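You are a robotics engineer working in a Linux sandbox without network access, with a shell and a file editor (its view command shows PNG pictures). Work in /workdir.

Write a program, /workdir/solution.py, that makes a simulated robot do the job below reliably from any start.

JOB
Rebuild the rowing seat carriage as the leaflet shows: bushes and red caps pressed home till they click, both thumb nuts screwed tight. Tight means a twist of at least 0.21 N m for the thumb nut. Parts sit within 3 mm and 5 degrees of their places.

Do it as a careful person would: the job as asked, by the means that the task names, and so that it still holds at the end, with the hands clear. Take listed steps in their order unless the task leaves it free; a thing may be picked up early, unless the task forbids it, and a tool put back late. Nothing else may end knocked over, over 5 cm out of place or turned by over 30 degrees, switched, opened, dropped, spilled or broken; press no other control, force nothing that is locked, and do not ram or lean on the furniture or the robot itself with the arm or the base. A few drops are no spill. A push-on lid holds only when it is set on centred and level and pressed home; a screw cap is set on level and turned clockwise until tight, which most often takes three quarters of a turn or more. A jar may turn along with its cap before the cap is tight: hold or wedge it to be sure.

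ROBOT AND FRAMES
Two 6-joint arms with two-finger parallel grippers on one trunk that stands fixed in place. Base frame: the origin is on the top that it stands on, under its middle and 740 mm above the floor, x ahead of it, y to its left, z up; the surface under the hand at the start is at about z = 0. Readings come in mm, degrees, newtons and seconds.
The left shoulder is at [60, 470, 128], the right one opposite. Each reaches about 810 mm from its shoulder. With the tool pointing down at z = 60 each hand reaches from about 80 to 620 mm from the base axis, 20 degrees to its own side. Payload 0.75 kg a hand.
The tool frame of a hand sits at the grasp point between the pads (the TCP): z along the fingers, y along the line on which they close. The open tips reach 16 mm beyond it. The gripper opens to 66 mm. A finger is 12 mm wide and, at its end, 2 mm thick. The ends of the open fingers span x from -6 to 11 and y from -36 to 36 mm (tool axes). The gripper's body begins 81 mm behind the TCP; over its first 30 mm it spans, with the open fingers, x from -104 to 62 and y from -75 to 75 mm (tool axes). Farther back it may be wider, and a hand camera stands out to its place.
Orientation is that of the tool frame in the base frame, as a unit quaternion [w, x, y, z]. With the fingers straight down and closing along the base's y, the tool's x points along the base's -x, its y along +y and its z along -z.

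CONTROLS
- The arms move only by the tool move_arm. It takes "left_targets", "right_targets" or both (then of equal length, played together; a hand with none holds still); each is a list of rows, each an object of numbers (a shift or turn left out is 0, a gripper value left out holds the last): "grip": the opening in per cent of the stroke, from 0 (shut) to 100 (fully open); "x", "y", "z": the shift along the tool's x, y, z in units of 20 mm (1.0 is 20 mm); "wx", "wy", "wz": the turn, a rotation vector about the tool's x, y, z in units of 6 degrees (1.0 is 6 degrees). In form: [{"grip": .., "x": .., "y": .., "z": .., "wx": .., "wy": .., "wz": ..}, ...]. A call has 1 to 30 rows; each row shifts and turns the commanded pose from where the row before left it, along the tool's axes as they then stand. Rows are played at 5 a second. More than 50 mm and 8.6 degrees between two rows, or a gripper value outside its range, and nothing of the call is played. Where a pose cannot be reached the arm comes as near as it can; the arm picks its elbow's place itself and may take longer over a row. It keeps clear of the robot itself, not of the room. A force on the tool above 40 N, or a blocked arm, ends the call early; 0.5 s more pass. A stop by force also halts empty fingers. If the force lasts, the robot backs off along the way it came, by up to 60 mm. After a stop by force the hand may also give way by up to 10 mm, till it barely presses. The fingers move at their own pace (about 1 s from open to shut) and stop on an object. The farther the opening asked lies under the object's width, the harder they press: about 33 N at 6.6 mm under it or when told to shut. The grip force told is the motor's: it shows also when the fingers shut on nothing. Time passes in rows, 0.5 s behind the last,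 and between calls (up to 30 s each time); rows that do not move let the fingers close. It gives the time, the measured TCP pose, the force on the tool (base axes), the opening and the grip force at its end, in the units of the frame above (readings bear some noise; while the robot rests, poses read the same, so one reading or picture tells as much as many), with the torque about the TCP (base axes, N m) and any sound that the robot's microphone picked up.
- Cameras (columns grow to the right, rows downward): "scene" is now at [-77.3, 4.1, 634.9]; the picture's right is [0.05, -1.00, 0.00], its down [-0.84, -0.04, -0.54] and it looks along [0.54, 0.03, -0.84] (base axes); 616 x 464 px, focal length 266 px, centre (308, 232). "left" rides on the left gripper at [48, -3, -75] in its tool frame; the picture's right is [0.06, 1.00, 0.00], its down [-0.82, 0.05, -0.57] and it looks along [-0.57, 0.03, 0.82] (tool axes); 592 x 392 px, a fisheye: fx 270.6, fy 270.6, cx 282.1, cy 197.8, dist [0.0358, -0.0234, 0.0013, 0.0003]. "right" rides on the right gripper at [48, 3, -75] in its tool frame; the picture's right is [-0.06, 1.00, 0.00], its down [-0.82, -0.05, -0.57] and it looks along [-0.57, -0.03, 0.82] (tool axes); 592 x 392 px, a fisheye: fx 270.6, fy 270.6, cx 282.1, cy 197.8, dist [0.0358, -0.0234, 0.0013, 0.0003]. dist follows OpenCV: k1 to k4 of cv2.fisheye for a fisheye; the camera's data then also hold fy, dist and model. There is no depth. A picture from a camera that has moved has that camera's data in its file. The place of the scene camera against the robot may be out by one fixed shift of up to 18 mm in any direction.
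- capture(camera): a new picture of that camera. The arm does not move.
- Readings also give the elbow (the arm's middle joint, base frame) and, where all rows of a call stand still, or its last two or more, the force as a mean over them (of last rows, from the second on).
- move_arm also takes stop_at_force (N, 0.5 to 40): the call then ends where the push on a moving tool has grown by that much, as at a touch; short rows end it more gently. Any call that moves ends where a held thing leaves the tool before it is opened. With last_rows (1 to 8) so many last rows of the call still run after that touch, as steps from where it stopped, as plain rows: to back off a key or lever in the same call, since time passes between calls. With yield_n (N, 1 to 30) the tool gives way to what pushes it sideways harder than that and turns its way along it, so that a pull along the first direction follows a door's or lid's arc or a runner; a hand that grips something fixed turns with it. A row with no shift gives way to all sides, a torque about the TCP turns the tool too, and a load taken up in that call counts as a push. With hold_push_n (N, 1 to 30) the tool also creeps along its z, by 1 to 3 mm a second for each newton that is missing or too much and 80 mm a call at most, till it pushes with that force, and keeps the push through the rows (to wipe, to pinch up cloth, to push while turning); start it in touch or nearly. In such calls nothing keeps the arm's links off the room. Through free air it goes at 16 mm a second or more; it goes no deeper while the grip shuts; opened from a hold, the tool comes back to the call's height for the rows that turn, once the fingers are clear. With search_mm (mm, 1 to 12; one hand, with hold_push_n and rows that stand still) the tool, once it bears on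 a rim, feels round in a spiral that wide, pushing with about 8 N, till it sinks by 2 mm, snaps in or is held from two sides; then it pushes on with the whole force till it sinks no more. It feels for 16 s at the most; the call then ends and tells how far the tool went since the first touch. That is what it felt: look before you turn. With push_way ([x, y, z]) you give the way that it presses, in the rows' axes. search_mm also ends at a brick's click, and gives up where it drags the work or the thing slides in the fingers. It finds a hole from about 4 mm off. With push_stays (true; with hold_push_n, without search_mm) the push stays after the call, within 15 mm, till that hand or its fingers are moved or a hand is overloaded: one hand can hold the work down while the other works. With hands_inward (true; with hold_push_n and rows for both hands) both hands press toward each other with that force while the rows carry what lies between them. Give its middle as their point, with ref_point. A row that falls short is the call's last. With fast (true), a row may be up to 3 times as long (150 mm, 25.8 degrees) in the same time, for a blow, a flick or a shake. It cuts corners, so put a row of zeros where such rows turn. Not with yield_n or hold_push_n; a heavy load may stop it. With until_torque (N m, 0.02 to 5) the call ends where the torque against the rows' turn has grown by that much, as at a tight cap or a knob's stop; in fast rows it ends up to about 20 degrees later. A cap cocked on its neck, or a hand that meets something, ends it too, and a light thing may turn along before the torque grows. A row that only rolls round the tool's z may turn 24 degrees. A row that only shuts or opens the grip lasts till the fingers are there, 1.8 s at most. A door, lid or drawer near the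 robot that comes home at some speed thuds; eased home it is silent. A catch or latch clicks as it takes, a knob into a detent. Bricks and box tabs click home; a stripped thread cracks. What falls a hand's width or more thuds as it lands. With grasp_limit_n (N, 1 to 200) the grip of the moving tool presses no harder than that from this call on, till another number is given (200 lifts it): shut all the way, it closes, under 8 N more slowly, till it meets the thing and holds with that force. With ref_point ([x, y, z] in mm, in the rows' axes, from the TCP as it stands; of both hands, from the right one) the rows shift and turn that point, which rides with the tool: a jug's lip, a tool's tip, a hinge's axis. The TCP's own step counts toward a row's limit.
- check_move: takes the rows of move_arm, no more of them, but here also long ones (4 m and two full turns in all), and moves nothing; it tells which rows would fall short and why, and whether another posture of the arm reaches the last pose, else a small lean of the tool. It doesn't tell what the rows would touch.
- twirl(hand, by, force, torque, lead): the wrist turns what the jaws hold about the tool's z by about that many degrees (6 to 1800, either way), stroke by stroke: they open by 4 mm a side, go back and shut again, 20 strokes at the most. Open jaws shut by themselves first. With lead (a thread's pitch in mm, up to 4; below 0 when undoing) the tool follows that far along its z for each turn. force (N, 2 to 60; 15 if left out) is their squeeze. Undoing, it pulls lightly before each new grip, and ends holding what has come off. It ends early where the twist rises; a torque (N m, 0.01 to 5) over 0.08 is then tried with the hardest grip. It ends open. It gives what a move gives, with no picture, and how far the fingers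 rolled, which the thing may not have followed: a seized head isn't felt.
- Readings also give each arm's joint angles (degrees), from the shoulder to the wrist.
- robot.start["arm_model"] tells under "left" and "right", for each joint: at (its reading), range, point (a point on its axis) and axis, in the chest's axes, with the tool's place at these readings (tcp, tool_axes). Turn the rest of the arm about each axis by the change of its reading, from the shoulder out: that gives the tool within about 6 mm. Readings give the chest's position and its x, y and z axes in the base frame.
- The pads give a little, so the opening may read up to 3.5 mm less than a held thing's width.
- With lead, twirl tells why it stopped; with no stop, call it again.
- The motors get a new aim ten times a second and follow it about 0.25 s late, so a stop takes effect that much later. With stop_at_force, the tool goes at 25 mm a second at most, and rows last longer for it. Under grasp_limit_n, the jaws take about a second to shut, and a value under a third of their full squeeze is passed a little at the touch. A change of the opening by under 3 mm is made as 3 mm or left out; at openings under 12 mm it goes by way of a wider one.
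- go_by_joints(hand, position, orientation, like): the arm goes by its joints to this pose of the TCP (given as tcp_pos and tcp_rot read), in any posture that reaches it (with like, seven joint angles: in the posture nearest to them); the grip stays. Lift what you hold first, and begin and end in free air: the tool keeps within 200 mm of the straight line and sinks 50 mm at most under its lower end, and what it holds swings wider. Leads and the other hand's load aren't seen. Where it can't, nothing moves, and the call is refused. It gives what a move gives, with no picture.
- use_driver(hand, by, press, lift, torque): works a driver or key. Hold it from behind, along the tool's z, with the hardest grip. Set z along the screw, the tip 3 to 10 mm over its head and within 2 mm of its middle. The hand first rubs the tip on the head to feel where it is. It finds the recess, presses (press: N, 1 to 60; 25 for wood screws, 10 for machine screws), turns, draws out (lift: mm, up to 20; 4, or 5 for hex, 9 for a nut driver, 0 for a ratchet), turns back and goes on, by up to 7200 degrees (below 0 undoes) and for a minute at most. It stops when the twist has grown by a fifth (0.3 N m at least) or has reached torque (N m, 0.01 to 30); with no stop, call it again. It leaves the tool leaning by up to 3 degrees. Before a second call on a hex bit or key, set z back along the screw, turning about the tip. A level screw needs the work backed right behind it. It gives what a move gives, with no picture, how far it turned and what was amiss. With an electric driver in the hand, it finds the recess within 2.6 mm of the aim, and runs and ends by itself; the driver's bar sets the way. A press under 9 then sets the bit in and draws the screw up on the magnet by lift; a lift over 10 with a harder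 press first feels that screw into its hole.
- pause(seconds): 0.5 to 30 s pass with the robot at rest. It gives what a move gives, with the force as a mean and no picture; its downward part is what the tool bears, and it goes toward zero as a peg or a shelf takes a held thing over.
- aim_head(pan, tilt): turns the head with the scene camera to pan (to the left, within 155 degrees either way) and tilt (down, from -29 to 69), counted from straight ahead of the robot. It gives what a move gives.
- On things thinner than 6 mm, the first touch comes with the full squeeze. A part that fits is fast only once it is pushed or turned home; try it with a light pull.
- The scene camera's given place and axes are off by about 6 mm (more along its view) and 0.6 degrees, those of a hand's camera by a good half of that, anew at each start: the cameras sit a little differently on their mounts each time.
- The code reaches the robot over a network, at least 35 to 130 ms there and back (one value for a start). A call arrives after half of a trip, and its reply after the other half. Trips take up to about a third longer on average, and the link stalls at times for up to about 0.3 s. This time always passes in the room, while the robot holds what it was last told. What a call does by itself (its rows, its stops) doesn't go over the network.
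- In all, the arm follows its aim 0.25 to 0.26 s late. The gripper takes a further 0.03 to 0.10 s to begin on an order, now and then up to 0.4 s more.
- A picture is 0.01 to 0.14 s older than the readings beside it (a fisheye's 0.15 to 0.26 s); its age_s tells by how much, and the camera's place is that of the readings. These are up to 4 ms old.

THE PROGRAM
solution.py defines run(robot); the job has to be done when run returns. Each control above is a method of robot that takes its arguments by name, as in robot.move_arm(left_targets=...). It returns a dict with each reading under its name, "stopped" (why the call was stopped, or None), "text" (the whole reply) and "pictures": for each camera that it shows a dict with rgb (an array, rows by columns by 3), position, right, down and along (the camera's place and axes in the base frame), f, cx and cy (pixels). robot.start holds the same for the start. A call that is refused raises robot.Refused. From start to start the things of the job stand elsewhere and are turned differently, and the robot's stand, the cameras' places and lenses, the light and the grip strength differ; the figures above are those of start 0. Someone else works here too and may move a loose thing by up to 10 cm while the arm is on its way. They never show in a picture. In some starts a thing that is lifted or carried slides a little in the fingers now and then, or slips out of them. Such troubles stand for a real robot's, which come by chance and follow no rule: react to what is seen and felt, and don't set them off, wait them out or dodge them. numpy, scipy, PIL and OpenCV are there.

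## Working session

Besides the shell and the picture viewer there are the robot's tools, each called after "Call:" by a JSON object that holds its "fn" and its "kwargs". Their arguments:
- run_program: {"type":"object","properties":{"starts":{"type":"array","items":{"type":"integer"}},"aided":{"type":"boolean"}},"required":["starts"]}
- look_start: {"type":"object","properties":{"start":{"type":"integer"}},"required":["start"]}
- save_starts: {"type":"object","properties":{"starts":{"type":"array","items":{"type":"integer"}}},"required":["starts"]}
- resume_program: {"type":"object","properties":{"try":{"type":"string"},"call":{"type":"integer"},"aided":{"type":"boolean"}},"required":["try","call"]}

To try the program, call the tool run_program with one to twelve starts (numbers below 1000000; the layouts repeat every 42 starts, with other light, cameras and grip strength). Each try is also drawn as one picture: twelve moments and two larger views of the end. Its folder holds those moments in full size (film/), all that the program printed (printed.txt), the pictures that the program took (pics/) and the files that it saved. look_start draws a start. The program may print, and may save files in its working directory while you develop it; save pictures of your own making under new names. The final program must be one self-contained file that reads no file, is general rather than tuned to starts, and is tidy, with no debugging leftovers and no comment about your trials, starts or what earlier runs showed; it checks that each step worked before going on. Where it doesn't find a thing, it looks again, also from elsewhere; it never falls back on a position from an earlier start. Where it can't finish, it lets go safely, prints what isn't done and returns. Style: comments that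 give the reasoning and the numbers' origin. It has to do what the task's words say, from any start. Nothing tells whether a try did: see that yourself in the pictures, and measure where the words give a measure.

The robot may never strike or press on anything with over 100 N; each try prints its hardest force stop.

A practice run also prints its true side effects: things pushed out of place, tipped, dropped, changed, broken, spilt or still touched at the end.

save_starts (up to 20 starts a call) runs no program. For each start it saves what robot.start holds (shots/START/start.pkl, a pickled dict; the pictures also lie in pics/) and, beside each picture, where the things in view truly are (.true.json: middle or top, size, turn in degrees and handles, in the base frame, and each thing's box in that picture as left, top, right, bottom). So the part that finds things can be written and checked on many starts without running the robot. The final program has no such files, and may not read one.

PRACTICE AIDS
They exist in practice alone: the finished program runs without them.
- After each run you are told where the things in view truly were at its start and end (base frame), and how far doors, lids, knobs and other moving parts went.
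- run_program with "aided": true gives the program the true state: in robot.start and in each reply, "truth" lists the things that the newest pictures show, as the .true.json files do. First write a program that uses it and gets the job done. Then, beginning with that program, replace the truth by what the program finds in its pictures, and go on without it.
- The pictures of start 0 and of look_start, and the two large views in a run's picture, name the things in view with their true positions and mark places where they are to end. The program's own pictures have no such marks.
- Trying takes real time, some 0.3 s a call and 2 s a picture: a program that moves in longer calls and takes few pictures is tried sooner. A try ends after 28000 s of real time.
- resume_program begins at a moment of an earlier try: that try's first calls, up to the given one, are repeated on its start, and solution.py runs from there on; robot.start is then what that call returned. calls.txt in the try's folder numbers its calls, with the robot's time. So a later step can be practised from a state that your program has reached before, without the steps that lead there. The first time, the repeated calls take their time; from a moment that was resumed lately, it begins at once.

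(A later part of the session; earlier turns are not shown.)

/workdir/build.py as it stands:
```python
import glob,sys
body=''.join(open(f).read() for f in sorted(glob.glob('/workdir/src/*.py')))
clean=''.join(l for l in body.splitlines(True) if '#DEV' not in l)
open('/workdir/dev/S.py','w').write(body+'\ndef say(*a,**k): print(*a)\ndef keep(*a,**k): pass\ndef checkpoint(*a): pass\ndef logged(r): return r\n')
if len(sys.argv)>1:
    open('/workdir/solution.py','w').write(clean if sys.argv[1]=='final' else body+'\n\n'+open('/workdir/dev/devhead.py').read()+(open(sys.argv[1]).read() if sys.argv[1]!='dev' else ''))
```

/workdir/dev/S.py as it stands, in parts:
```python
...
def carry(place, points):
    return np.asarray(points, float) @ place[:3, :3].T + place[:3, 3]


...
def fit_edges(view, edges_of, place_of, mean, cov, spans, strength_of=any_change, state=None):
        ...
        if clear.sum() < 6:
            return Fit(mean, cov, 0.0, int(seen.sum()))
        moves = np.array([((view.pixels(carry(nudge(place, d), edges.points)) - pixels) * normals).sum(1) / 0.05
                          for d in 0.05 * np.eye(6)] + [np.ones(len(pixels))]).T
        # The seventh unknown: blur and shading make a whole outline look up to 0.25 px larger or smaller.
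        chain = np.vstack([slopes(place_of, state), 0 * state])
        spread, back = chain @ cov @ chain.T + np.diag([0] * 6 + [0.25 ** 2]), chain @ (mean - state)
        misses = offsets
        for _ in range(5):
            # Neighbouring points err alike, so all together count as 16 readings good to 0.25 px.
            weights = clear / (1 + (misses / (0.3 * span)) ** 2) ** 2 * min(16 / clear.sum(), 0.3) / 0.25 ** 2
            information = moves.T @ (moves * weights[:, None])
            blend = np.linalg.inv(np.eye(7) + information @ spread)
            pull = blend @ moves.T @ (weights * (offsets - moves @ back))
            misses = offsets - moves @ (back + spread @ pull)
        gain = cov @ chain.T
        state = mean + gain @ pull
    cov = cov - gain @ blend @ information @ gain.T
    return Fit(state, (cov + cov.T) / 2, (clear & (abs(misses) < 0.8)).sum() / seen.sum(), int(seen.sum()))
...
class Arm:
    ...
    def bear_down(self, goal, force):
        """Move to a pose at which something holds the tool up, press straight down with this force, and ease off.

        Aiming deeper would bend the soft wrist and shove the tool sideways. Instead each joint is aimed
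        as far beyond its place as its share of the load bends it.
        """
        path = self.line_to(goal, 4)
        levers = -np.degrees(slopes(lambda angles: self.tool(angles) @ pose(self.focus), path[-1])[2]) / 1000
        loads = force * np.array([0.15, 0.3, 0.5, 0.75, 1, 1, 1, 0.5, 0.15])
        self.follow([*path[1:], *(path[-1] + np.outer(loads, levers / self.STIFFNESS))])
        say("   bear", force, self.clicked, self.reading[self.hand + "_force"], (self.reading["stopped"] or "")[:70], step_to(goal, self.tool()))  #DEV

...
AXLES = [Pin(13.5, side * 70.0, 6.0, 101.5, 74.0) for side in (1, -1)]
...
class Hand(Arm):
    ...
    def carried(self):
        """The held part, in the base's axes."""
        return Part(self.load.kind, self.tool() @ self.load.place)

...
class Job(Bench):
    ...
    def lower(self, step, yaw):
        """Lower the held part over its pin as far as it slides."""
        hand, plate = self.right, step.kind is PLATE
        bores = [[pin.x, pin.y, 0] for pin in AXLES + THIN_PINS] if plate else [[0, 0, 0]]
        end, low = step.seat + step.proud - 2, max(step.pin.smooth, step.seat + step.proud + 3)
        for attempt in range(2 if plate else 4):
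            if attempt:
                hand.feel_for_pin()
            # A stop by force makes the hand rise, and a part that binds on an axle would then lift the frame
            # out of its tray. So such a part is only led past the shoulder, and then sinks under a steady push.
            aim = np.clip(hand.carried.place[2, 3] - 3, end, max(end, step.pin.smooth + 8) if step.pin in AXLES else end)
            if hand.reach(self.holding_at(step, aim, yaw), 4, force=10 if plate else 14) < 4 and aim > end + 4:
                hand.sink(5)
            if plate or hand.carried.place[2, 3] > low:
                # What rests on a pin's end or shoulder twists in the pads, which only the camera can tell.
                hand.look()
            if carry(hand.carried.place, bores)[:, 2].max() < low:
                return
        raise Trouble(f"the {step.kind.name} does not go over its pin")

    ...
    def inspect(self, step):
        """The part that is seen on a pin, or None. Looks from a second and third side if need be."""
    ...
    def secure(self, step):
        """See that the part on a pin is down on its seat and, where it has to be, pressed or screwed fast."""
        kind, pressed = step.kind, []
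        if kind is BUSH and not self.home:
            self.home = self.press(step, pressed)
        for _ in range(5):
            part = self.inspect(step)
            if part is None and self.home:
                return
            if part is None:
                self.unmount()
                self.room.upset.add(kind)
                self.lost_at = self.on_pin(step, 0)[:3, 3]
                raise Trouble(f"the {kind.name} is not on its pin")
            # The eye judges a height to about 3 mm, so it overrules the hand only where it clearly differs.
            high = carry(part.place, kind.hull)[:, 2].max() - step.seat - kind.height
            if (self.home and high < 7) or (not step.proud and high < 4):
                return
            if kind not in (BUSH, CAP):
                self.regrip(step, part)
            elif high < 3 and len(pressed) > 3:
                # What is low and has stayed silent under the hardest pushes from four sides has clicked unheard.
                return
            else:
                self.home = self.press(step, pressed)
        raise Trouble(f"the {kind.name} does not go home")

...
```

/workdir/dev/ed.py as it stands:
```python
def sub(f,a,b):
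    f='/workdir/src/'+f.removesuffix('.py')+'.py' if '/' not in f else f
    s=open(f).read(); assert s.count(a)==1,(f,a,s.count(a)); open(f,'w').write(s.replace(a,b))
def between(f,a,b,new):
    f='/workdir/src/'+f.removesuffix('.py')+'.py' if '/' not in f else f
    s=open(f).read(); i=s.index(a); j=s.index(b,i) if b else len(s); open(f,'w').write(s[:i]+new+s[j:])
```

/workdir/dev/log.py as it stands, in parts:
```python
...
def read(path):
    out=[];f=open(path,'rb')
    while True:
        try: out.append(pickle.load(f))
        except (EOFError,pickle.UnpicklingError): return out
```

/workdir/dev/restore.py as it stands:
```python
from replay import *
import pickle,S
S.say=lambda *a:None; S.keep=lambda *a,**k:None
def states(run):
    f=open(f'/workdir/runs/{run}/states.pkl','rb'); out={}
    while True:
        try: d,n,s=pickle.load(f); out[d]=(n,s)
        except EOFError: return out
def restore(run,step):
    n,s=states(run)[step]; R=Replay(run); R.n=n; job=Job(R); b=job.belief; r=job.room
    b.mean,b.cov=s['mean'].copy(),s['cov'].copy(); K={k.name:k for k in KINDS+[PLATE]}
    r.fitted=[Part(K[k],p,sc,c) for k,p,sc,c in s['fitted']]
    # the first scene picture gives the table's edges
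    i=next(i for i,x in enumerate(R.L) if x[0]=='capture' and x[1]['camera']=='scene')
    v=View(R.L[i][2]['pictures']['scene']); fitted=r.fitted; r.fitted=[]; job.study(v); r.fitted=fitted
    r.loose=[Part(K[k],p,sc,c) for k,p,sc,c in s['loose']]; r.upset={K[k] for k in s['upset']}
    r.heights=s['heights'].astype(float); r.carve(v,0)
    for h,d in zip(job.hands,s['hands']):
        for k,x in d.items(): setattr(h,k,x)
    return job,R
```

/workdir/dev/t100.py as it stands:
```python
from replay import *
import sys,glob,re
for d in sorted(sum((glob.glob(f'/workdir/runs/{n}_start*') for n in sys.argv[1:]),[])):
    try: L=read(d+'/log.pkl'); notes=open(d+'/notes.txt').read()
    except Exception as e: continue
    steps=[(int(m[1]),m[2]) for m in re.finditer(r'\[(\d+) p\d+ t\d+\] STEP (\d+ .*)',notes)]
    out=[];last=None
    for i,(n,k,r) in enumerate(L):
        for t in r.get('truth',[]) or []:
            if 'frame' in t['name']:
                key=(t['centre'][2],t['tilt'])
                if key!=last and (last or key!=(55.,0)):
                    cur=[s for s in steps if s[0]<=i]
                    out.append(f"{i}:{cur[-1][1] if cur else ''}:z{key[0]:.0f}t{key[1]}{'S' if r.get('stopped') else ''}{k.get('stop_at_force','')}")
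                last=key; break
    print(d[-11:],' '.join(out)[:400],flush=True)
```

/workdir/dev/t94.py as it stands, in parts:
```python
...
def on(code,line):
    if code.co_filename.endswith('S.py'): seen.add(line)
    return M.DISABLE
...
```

```bash
cd /workdir; for s in 65 55 53 41 54 50 56 45; do echo == $s; grep " sink\| search\|TROUBLE\|bear \|cap at" runs/031_start$s/notes.txt | sed 's/stopped in row 3 (right hand): it sank and bears again, or is held from two sides; the commanded pose is now the measured one/ok/; s/the right tool went since the first touch://' | cut -c1-150; done; cd dev; python3 t100.py 031
```

```text
== 65
[37 p11 t78]    sink None [-1.7, -2.0, 9.4] [13.1 69.8 29.3] [ 1.1  1.2 57.3]
[77 p21 t148]    search ok [0.2, -1.3, 2.5]  [-0.6, -1.0, -60.9] [ 12.1 -69.5  28.4] [-1.5 -0.7 57.3]
[116 p30 t218]    sink None [-1.4, -3.0, 7.7] [13.2 69.6 58.1] [ 0.5  1.5 57.3]
[160 p40 t302]    sink None [-3.2, -2.8, 8.5] [ 11.4 -69.6  58.9] [ 1.1  1.2 57.3]
[181 p45 t331]    cap at [ 0.1 -0.2 98.2]
[182 p45 t334]    bear 10 True [0.1, -1.6, -3.6]  [-0.2  0.3 -1.4  0.4 -0.3  0.3]
[200 p50 t358]    cap at [-0.4  0.6 96.1]
[201 p50 t361]    bear 10 False [0.2, -0.3, -1.3]  [ 0.1  0.1 -1.6  0.  -0.   0.2]
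[202 p50 t364]    bear 26 False [-0.7, -0.3, -2.1]  [-0.   0.2  1.9  0.5 -0.3  0.1]
[203 p50 t367]    bear 29 False [1.4, 1.6, -1.6]  [ 0.5  0.4  5.2  0.2 -0.2  0.1]
[211 p51 t379]    bear 29.00 True [-0.9, -2.1, -0.9]  [ 0.7 -0.3 -1.7  1.  -0.  -0.4]
== 55
[36 p12 t79]    search ok [-0.8, -1.7, -1.5]  [-2.7, -0.1, -62.1] [12.3 70.5 28.9] [-0.3  2.  57.3]
[77 p21 t149]    sink None [-1.9, -1.3, 7.7] [ 13.5 -69.2  28.4] [ 0.7  0.7 57.3]
[112 p30 t216]    sink None [-2.4, -1.6, 8.7] [12.7 70.5 36.2] [ 0.5  0.9 57.3]
[149 p39 t285]    sink None [-0.7, 0.5, 6.6] [ 13.5 -68.9  36.3] [ 0.8  0.4 57.3]
[166 p44 t309]    cap at [-0.2 -0.9 96.7]
[167 p44 t312]    bear 10 False [-0.6, -3.6, -1.7]  [-0.3 -0.3 -2.2 -0.1 -0.1 -0.1]
[168 p44 t315]    bear 26 True [-0.6, 0.4, -2.8]  [-0.1 -0.  -0.7  0.  -0.2 -0.1]
[200 p53 t364]    cap at [ 0.5  0.5 97.7]
[201 p53 t367]    bear 10 True [0.1, -1.1, -7.9]  [-0.  -0.3 -1.5  0.2 -0.1 -0.2]
== 53
[35 p11 t72]    sink None [-0.6, -0.8, 10.1] [12.4 69.6 28.9] [ 2.   1.  57.3]
[81 p23 t151]    search ok [0.2, 0.9, 1.5]  [-1.8, -2.3, -62.3] [ 12.2 -68.8  28.2] [ 0.5 -5.3 57.1]
[121 p32 t220]    sink None [-1.2, -0.9, 7.1] [13.4 69.6 36.3] [-0.   1.3 57.3]
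[163 p41 t293]    sink None [-4.1, -3.4, 8.9] [ 11.4 -69.9  53. ] [ 1.   0.9 57.3]
[184 p46 t322]    cap at [  0.1   0.7 103.4]
[185 p46 t325]    search ok [1.0, -1.3, 3.4]  [0.2, -0.5, -6.0] [-36.6  35.8  96.4] [ 0.8 -0.6 57.3]
[186 p46 t328]    bear 10 False [-0.4, -1.7, 1.4]  [ 0.1  0.2 -1.5  0.1 -0.  -0.1]
[187 p46 t330]    bear 26 True [-0.5, -0.5, -0.6]  [-0.3  0.  -0.   0.2 -0.1 -0. ]
[209 p52 t360]    cap at [-0.7  0.1 99. ]
[210 p52 t363]    bear 10 True [1.4, 0.6, -4.8]  [ 0.2  0.  -0.   0.4 -0.3 -0.2]
== 41
[36 p12 t80]    search ok [1.0, 0.7, 2.4]  [-0.3, -2.8, -62.6] [12.1 68.6 29.5] [ 0.6  1.2 57.3]
[78 p22 t162]    search ok [-1.3, 0.2, 4.0]  [-3.0, -2.4, -62.6] [ 11.1 -71.   28.2] [ 0.2 -1.2 57.3]
[102 p28 t202]    search ok [0.9, 0.5, 2.6]  [1.4, -1.9, -10.5] [13.3 68.  79.8] [ 0.4  4.3 57.1]
[104 p28 t208]    sink None [0.3, -0.8, 6.9] [13.8 69.1 68.9] [-0.8  1.2 57.3]
[148 p40 t294]    search ok [0.8, 0.4, 1.0]  [-3.9, -2.0, -25.0] [ 11.8 -69.5  65.6] [-1.9 -3.  57.2]
[150 p40 t301]    sink None [-3.5, -4.0, 7.2] [ 12.1 -68.9  36.1] [-0.6 -0.8 57.3]
[169 p45 t328]    cap at [ 0.6 -0.4 98.7]
[170 p45 t331]    bear 10 False [-1.0, -2.0, -1.9]  [-0.   0.1 -3.1  0.1 -0.2  0. ]
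[171 p45 t334]    bear 26 True [1.0, 0.6, -3.7]  [ 0.   0.2  1.7  0.4 -0.4  0.1]
[183 p48 t352] TROUBLE the fingers met something above the push cap 
[221 p58 t412]    cap at [-0.7  0.3 97.7]
[222 p58 t415]    bear 10 False [-0.6, -0.1, -2.4]  [ 0.2  0.3 -1.8  0.2 -0.1  0. ]
[223 p58 t418]    bear 26 True [-1.0, -0.2, -1.8]  [ 0.2 -0.3  0.2  0.1 -0.2 -0.1]
== 54
[53 p15 t100]    sink None [-2.1, -1.6, 8.0] [14.1 70.  29.4] [ 0.6  1.6 57.3]
[96 p25 t178]    search ok [1.0, 0.1, 2.7]  [-2.4, -2.9, -61.7] [ 11.9 -69.5  28.8] [-1.4 -6.3 56.9]
[135 p34 t247]    sink None [-0.6, -2.0, 8.5] [13.4 69.4 37.3] [ 0.5  1.2 57.3]
[172 p43 t313]    sink None [-4.1, -3.4, 7.8] [ 11.4 -71.   62.8] [ 1.5  0.7 57.3]
[190 p48 t337]    cap at [ -0.1  -0.3 100.1]
[191 p48 t341]    bear 10 False [-0.1, -1.8, 0.6]  [ 0.2  0.1 -2.1  0.4 -0.  -0. ]
[192 p48 t344]    bear 26 True [-0.5, 0.0, -2.2]  [-0.3  0.4 -0.5  0.2 -0.1  0.1]
[208 p53 t365]    cap at [-0.6 -0.2 98.2]
[209 p53 t368]    bear 10 False [-0.4, 0.4, -0.2]  [ 0.   0.6 -2.1  0.4 -0.2 -0. ]
[210 p53 t371]    bear 26 True [-0.4, -0.1, -3.3]  [ 0.6  0.  -0.3  0.2 -0.2 -0.1]
== 50
[52 p16 t106]    search ok [0.1, -0.6, 5.5]  [-1.9, -2.5, -62.3] [12.9 69.3 27.9] [-2.3  0.5 57.3]
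[94 p25 t179]    sink None [-1.7, -0.3, 6.3] [ 11.6 -69.3  27.5] [ 1.4  0.1 57.3]
[118 p30 t220]    sink None [-1.0, 0.5, 9.1] [12.  69.6 74.7] [ 1.   1.3 57.3]
[120 p31 t226]    search ok [0.8, 2.1, 2.3]  [-0.6, 0.0, -5.8] [10.1 68.9 69.4] [ 3.1  2.2 57.2]
[122 p31 t233]    sink None [-2.6, -1.7, 8.1] [11.  70.6 35.4] [ 1.3  0.2 57.3]
[146 p37 t280]    sink None [-2.1, -0.9, 6.7] [ 11.2 -68.8  34.6] [ 0.8  1.1 57.3]
[166 p42 t308]    cap at [-0.4 -0.7 96.2]
[167 p42 t310]    bear 10 True [0.7, -0.9, -6.1]  [ 0.2  0.8 -0.9  0.3 -0.  -0.4]
[200 p51 t358]    cap at [-0.5  0.8 98.4]
[201 p51 t361]    bear 10 False [0.3, -0.4, -0.8]  [ 0.   0.  -1.5  0.5 -0.   0.1]
[202 p51 t364]    bear 26 True [0.2, -0.1, -5.2]  [ 0.2  0.3  2.8  0.3 -0.2 -0. ]
== 56
[51 p16 t100]    search ok [-1.8, -0.9, 0.8]  [-0.8, -0.5, -62.0] [11.8 71.2 29.2] [-0.8  0.9 57.3]
[92 p26 t183]    search ok [-0.4, -0.1, 5.2]  [-3.8, -0.5, -62.1] [ 11.6 -67.8  29.2] [-2.6 -2.1 57.2]
[139 p36 t266]    search ok [0.2, 1.4, 2.8]  [-3.3, -1.0, -54.8] [11.7 69.5 36.8] [-1.   0.3 57.3]
[186 p47 t357]    search ok [-0.1, -0.5, 4.7]  [-3.2, 1.8, -54.8] [ 12.2 -66.7  36.4] [-0.6 -0.1 57.3]
[204 p52 t381]    cap at [-0.9 -0.6 97.2]
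[205 p52 t384]    bear 10 False [-1.8, -2.2, -2.3]  [-0.3 -0.8 -4.5  0.  -0.   0. ]
[206 p52 t387]    bear 26 True [1.9, -0.4, -4.0]  [ 0.   0.6  4.6  0.7 -0.5  0.1]
[224 p57 t409]    cap at [-0.1  1.2 97.6]
[225 p57 t412]    bear 10 True [-0.4, -0.1, -5.8]  [-0.2 -0.  -1.5  0.2 -0.1  0.2]
== 45
[32 p11 t69]    sink None [-0.7, 0.2, 7.7] [12.8 70.3 30.2] [ 1.7  0.5 57.3]
[72 p21 t146]    search ok [-0.3, 0.5, 1.9]  [-2.7, -2.0, -62.6] [ 12.3 -70.6  28.9] [ 0.6 -1.2 57.3]
[112 p30 t218]    sink None [-1.3, -3.6, 8.1] [13.3 69.4 37.4] [-0.4  1.7 57.3]
[156 p42 t304]    search ok [0.1, -0.4, 4.1]  [-3.6, -1.3, -54.6] [ 12.5 -67.8  36.7] [-1.  -3.3 57.2]
[175 p47 t332]    cap at [ -0.5   0.6 103.9]
[176 p47 t334]    search ok [1.6, 0.6, 3.6]  [0.1, -0.7, -6.8] [-36.5  35.8  96.6] [ 0.1  0.1 57.3]
[177 p47 t337]    bear 10 True [-0.1, -1.3, -2.1]  [ 0.3  0.3 -1.1  0.1 -0.  -0. ]
[196 p52 t362]    cap at [-0.2  0.6 99.9]
[197 p52 t365]    bear 10 True [1.3, 1.1, -3.8]  [ 0.1 -0.6 -0.5  0.5 -0.2 -0.2]
031_start41 
031_start45 
031_start50 167:4 push cap:z56t0 168:4 push cap:z55t0
031_start53 
031_start54 
031_start55 201:5 push cap:z56t1 202:5 push cap:z55t0
031_start56 225:5 push cap:z56t0 226:5 push cap:z55t0
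031_start65 
```

```bash
cd /workdir/dev; python3 - <<'E'
from ed import *
sub('30_arm','''        loads = force * np.array([0.15, 0.3, 0.5, 0.75, 1, 1, 1, 0.5, 0.15])
''','''        # Some load stays at the end, or a goal that lies a little too high would pull at what has snapped on.
        loads = np.maximum(force * np.array([0, 0.3, 0.5, 0.75, 1, 1, 1, 0.5, 0]), 6)
''')
sub('70_job','''        for _ in range(5):
            part = self.inspect(step)
''','''        for again in range(5):
            part = self.inspect(step)
''')
sub('70_job','''            # The eye judges a height to about 3 mm, so it overrules the hand only where it clearly differs.
            high = carry(part.place, kind.hull)[:, 2].max() - step.seat - kind.height
            if (self.home and high < 7) or (not step.proud and high < 4):
''','''            # The eye judges a height to about 3 mm, so it overrules the hand only where it clearly differs.
            # A loose part that stays somewhat high when lowered again is down, too: the frame then lies uneven.
            high = carry(part.place, kind.hull)[:, 2].max() - step.seat - kind.height
            if (self.home and high < 7) or (not step.proud and high < (9 if again else 4)):
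''')
sub('70_job','''        end, low = step.seat + step.proud - 2, max(step.pin.smooth, step.seat + step.proud + 3)
''','''        end, low = step.seat + step.proud - 2, max(step.pin.smooth, step.seat + step.proud + 3)
        # A stop by force makes the hand rise, and a part that binds on an axle would then lift the frame
        # out of its tray. So such a part is only led past the shoulder, and then sinks under a steady push.
        led_to = max(end, step.pin.smooth + 8) if step.pin in AXLES else end
''')
sub('70_job','''            # A stop by force makes the hand rise, and a part that binds on an axle would then lift the frame
            # out of its tray. So such a part is only led past the shoulder, and then sinks under a steady push.
            aim = np.clip(hand.carried.place[2, 3] - 3, end, max(end, step.pin.smooth + 8) if step.pin in AXLES else end)
''','''            aim = np.clip(hand.carried.place[2, 3] - 3, end, led_to)
''')
E
cd ..; python3 build.py dev; cd dev; timeout 500 python3 t94.py 027_start63 2 4 13 2>&1 | tail -8; cd ..; python3 - <<'E'
import glob,re,collections
d=collections.defaultdict(list)
for p in sorted(glob.glob('runs/*_start*')):
    n,s=map(int,re.findall(r'\d+',p))
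    try: t=open(p+'/notes.txt').read()
    except: continue
    if n>=20 and ('STEP 7' in t or 'STEP 5' in t and n not in(31,)) : d[s%42].append(n)
for l in range(42): print(l,d[l],end='; ')
E
```

```text
2 44 ['the frame is not seen where it was', 'the seat roller is not on its pin', 'the held thing left the tool', 'x', 'x']
4 18 ['the fingers missed the bronze bush', 'the frame is not seen where it was', 'the bronze bush does not go home']
13 1 ['done']
0 [25, 26]; 1 [25]; 2 [25]; 3 [25, 26, 27, 29]; 4 [25]; 5 [26]; 6 [25, 27, 29, 29]; 7 [26]; 8 [26]; 9 [26]; 10 [20, 26]; 11 [20, 26, 27]; 12 [20, 26, 29]; 13 [20, 26]; 14 [20, 27, 29]; 15 [20, 27]; 16 [27]; 17 [27]; 18 [20, 27]; 19 [27]; 20 [23, 27, 29]; 21 [23, 27]; 22 [23, 27]; 23 [23, 29]; 24 [29]; 25 [23, 24, 29]; 26 [29]; 27 [24, 25, 29]; 28 [23, 29]; 29 [23]; 30 [23]; 31 []; 32 [24]; 33 [24, 25]; 34 [24]; 35 [24]; 36 [24]; 37 [24]; 38 [24, 25, 26]; 39 [24]; 40 [24]; 41 [24, 25, 26]; 
```

```bash
cd /workdir; sed -n 60,91p src/10_base.py; cat src/20_view.py
```

```text
def heading(vector):
    return np.degrees(np.arctan2(vector[1], vector[0]))


def wrap(angle):
    return (angle + 180) % 360 - 180


def off_upright(axis):
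    return np.degrees(np.arccos(np.clip(axis[2], -1, 1)))


def ramp(value, zero, one):
    return np.clip((value - zero) / (one - zero), 0, 1)


def spokes(count):
    """Level unit vectors, evenly spread round the circle."""
    angle = np.arange(count) * 2 * np.pi / count
    return np.c_[np.cos(angle), np.sin(angle), 0 * angle]


def slopes(place_of, state):
    """How the pose place_of(state) changes with each entry of the state."""
    here = place_of(state)
    return np.array([step_to(place_of(state + d), here) for d in 0.05 * np.eye(len(state))]).T / 0.05


class Trouble(Exception):
    """A step cannot be done as things stand."""


# ------------------------------------------------------------------ pictures

class View:
    """A picture, its lens, and the best known pose of the camera that took it."""

    def __init__(self, picture):
        self.rgb = picture["rgb"].astype(np.float32)
        axes = np.array([picture["right"], picture["down"], picture["along"]]).T
        self.pose = pose(picture["position"], Rotation.from_matrix(axes).as_matrix())
        self.focal = np.array([picture["f"], picture.get("fy", picture["f"])])
        self.centre = np.array([picture["cx"], picture["cy"]]) - 0.5
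        self.dist = picture.get("dist")
        # Where the room is seen. A fisheye's picture ends 305 px from its middle.
        height, width = self.rgb.shape[:2]
        self.usable = np.ones((height, width), np.float32)
        if self.dist is not None:
            rows, columns = np.mgrid[:height, :width]
            self.usable[np.hypot(columns - self.centre[0], rows - self.centre[1]) > 290] = 0

    def pixels(self, points):
        """Project points that are given in the camera's axes."""
        if self.dist is None:
            return points[..., :2] / np.maximum(points[..., 2:], 1) * self.focal + self.centre
        radius = length(points[..., :2]) + 1e-9
        angle = np.minimum(np.arctan2(radius, points[..., 2]), 1.6)
        square, (k1, k2, k3, k4) = angle * angle, self.dist
        bend = 1 + square * (k1 + square * (k2 + square * (k3 + square * k4)))
        return points[..., :2] * (angle * bend / radius)[..., None] * self.focal + self.centre

    def project(self, points):
        return self.pixels(carry(invert(self.pose), points))

    def cover(self, pixels, margin=3):
        """Mark the convex hull of these pixels as hidden."""
        hull = cv2.convexHull(np.clip(pixels, -3000, 3000).round().astype(np.int32))
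        cv2.fillConvexPoly(self.usable, hull, 0)
        cv2.polylines(self.usable, [hull], True, 0, 2 * margin)

    def without(self, silhouettes):
        """A copy in which these hulls, too, are hidden."""
        view = copy(self)
        view.tones, view.table, view.usable = self.tones, self.table, self.usable.copy()
        for pixels in silhouettes:
            view.cover(pixels, 2)
        return view

    @cached_property
    def tones(self):
        """Redness, yellowness and lightness, as log ratios to the table nearby.

        The table is the light wood that fills most of each picture. Measuring
        against it takes out the camera's colour cast and the patches of sun.
        """
        red, green, blue = cv2.split(np.log(cv2.GaussianBlur(self.rgb, (0, 0), 0.6) + 8))
        tones = np.dstack([red - green, green - blue, (red + green + blue) / 3])
        wood = (abs(tones[..., 0] - 0.12) < 0.17) & (abs(tones[..., 1] - 0.28) < 0.18) & (tones[..., 2] > 4.2)
        wood &= self.usable > 0
        usual = np.median(tones[wood], axis=0) if wood.sum() > 500 else np.array([0.12, 0.25, 5.0])
        table = (table_misfit(tones - usual) < 0.7) & (self.usable > 0)
        small = cv2.resize(np.dstack([(tones - usual) * table[..., None], table]).astype(np.float32),
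                           None, fx=0.25, fy=0.25, interpolation=cv2.INTER_AREA)
        wide = cv2.GaussianBlur(small, (0, 0), 10)
        near = cv2.GaussianBlur(small, (0, 0), 2.5) + 0.1 * wide
        local = np.dstack([wide[..., :2] / (wide[..., 3:] + 0.02), near[..., 2] / (near[..., 3] + 0.002)])
        return (tones - usual - cv2.resize(local, tones.shape[1::-1])).astype(np.float32)

    @cached_property
    def table(self):
        """From 0 to 1, how much each pixel looks like the bare table."""
        return ramp(table_misfit(self.tones), 1.2, 0.8) * self.usable


def table_misfit(tones):
    """Under 1 for the table's tones. Sunlight warms the wood as it lightens it, and shade cools it."""
    red, yellow, light = np.moveaxis(tones, -1, 0)
    sun = np.clip(light, -0.4, 0.6)
    red, yellow = (tone - np.clip(tone, np.minimum(0.1 * sun, 0), np.maximum(0.16 * sun, 0)) for tone in (red, yellow))
    return np.maximum.reduce([abs(red) / 0.08, abs(yellow) / 0.15, abs(red + yellow) / 0.16, abs(light) / 1.1])


def disc(radius):
    return cv2.getStructuringElement(cv2.MORPH_ELLIPSE, (2 * radius + 1,) * 2)


def sample(image, pixels):
    """Bilinear samples of an image; zero outside it."""
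    flat = pixels.reshape(-1, 2).astype(np.float32)
    block = np.resize(flat, (len(flat) // 512 + 1, 512, 2))
    values = cv2.remap(image, block, None, cv2.INTER_LINEAR)
    return values.reshape((-1,) + image.shape[2:])[:len(flat)].reshape(pixels.shape[:-1] + image.shape[2:])


# ------------------------------------------------------------------ fitting edges

Edges = namedtuple("Edges", "points along outward")
Fit = namedtuple("Fit", "state cov share count")


def straight(start, end, outward, spacing=4.0, trim=2.0):
    """Points on a straight edge, short of its corners."""
    start, end = np.array(start, float), np.array(end, float)
    span, along = length(end - start), unit(end - start)
    points = start + np.linspace(trim, span - trim, max(int(span / spacing), 3))[:, None] * along
    return Edges(points, np.tile(along, (len(points), 1)), np.tile(outward, (len(points), 1)).astype(float))


def joined(edges):
    return Edges(*map(np.concatenate, zip(*edges)))


def only(edges, which):
    return Edges(*(part[which] for part in edges))


def outline(view, place, edges):
    """Pixels and outward normals of edges whose owner has this pose in the camera."""
    pixels, ahead, outside = (view.pixels(carry(place, edges.points + 0.2 * way))
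                              for way in (0, edges.along, edges.outward))
    normals = unit((ahead - pixels)[:, ::-1] * [1, -1])
    return pixels, normals * np.where(((outside - pixels) * normals).sum(1) < 0, -1, 1)[:, None]


def any_change(colours):
    """Strength of a colour step of either sign, along profiles sampled every half pixel."""
    return length(colours[:, 3:] - colours[:, :-3]) / np.sqrt(3)


def to_lighter(colours):
    light = colours.mean(-1)
    return light[:, 3:] - light[:, :-3]


def to_wood(colours):
    """A step from grey metal to wood: red less blue, scaled so that the metal reads zero."""
    inside = colours[:, :3].mean(1) + 1
    warmth = colours[..., 0] - colours[..., 2] * np.median(inside[:, 0] / inside[:, 2])
    return warmth[:, 3:] - warmth[:, :-3]


def find_edges(view, pixels, normals, span, strength_of):
    """Offset of the clearest step within span pixels along each normal, if seen, and if clear."""
    offsets = np.arange(-span - 1.25, span + 1.3, 0.5)
    probes = pixels[:, None] + offsets[:, None] * normals[:, None]
    seen = sample(view.usable, probes).min(1) > 0.9
    if not seen.any():
        return np.zeros(len(pixels)), seen, seen
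    strength = np.zeros((len(pixels), len(offsets) - 3))
    strength[seen] = strength_of(sample(view.rgb, probes[seen]))
    middles = offsets[3:] - 0.75
    before, here, after = strength[:, :-2], strength[:, 1:-1], strength[:, 2:]
    peaks = np.where((here >= before) & (here >= after), here, 0)
    best = np.arange(len(pixels)), (peaks * np.exp(-0.5 * (middles[1:-1] / span) ** 2)).argmax(1)
    bend = np.minimum(before[best] - 2 * here[best] + after[best], -1e-6)
    # The grain of the pictures makes steps of up to about 5 grey levels.
    return (middles[best[1] + 1] + 0.25 * np.clip((before[best] - after[best]) / bend, -1, 1),
            seen, peaks[best] > 6)


def fit_edges(view, edges_of, place_of, mean, cov, spans, strength_of=any_change, state=None):
    """Kalman update of a state from the edges of a thing whose pose in the camera is place_of(state).

    The edges are sought within ever smaller spans. share is the part of the
    count of points in view that end up within 0.8 px of a clear edge.
    """
    state = mean if state is None else state
    for span in spans:
        place = place_of(state)
        edges = edges_of(place)
        pixels, normals = outline(view, place, edges)
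        offsets, seen, clear = find_edges(view, pixels, normals, span, strength_of)
        if clear.sum() < 6:
            return Fit(mean, cov, 0.0, int(seen.sum()))
        moves = np.array([((view.pixels(carry(nudge(place, d), edges.points)) - pixels) * normals).sum(1) / 0.05
                          for d in 0.05 * np.eye(6)] + [np.ones(len(pixels))]).T
        # The seventh unknown: blur and shading make a whole outline look up to 0.25 px larger or smaller.
        chain = np.vstack([slopes(place_of, state), 0 * state])
        spread, back = chain @ cov @ chain.T + np.diag([0] * 6 + [0.25 ** 2]), chain @ (mean - state)
        misses = offsets
        for _ in range(5):
            # Neighbouring points err alike, so all together count as 16 readings good to 0.25 px.
            weights = clear / (1 + (misses / (0.3 * span)) ** 2) ** 2 * min(16 / clear.sum(), 0.3) / 0.25 ** 2
            information = moves.T @ (moves * weights[:, None])
            blend = np.linalg.inv(np.eye(7) + information @ spread)
            pull = blend @ moves.T @ (weights * (offsets - moves @ back))
            misses = offsets - moves @ (back + spread @ pull)
        gain = cov @ chain.T
        state = mean + gain @ pull
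    cov = cov - gain @ blend @ information @ gain.T
    return Fit(state, (cov + cov.T) / 2, (clear & (abs(misses) < 0.8)).sum() / seen.sum(), int(seen.sum()))


def search_edges(view, edges, place_of, mean, cov, inside, reaches=(7, 5, 3, 2)):
    """A start for fit_edges: the likely state in which the image 'inside' falls most across the edges."""
    random = np.random.default_rng(0)
    place, chain = place_of(mean), slopes(place_of, mean)
    spread = chain @ cov @ chain.T + 1e-6 * np.eye(6)
    edges = only(edges, np.s_[::max(len(edges.points) // 60, 1)])
    best, scatter = np.zeros(6), 1.5 * spread
    for reach in reaches:
        normals = outline(view, nudge(place, best), edges)[1]
        steps = np.vstack([best, random.multivariate_normal(best, scatter, 2500)])
        axes = Rotation.from_rotvec(steps[:, 3:], degrees=True).as_matrix() @ place[:3, :3]
        pixels = view.pixels(edges.points @ axes.transpose(0, 2, 1) + place[:3, 3] + steps[:, None, :3])
        soft = cv2.GaussianBlur(inside, (0, 0), 0.35 * reach)
        inner, outer = pixels - reach * normals, pixels + reach * normals
        score = ((sample(soft, inner) - sample(soft, outer))
                 * sample(view.usable, inner) * sample(view.usable, outer)).mean(1)
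        good = steps[np.argsort(-score)[:15]]
        best, scatter = good[0], (good - good[0]).T @ (good - good[0]) / len(good) + 0.002 * spread
    return mean + cov @ chain.T @ np.linalg.solve(spread, best)
```

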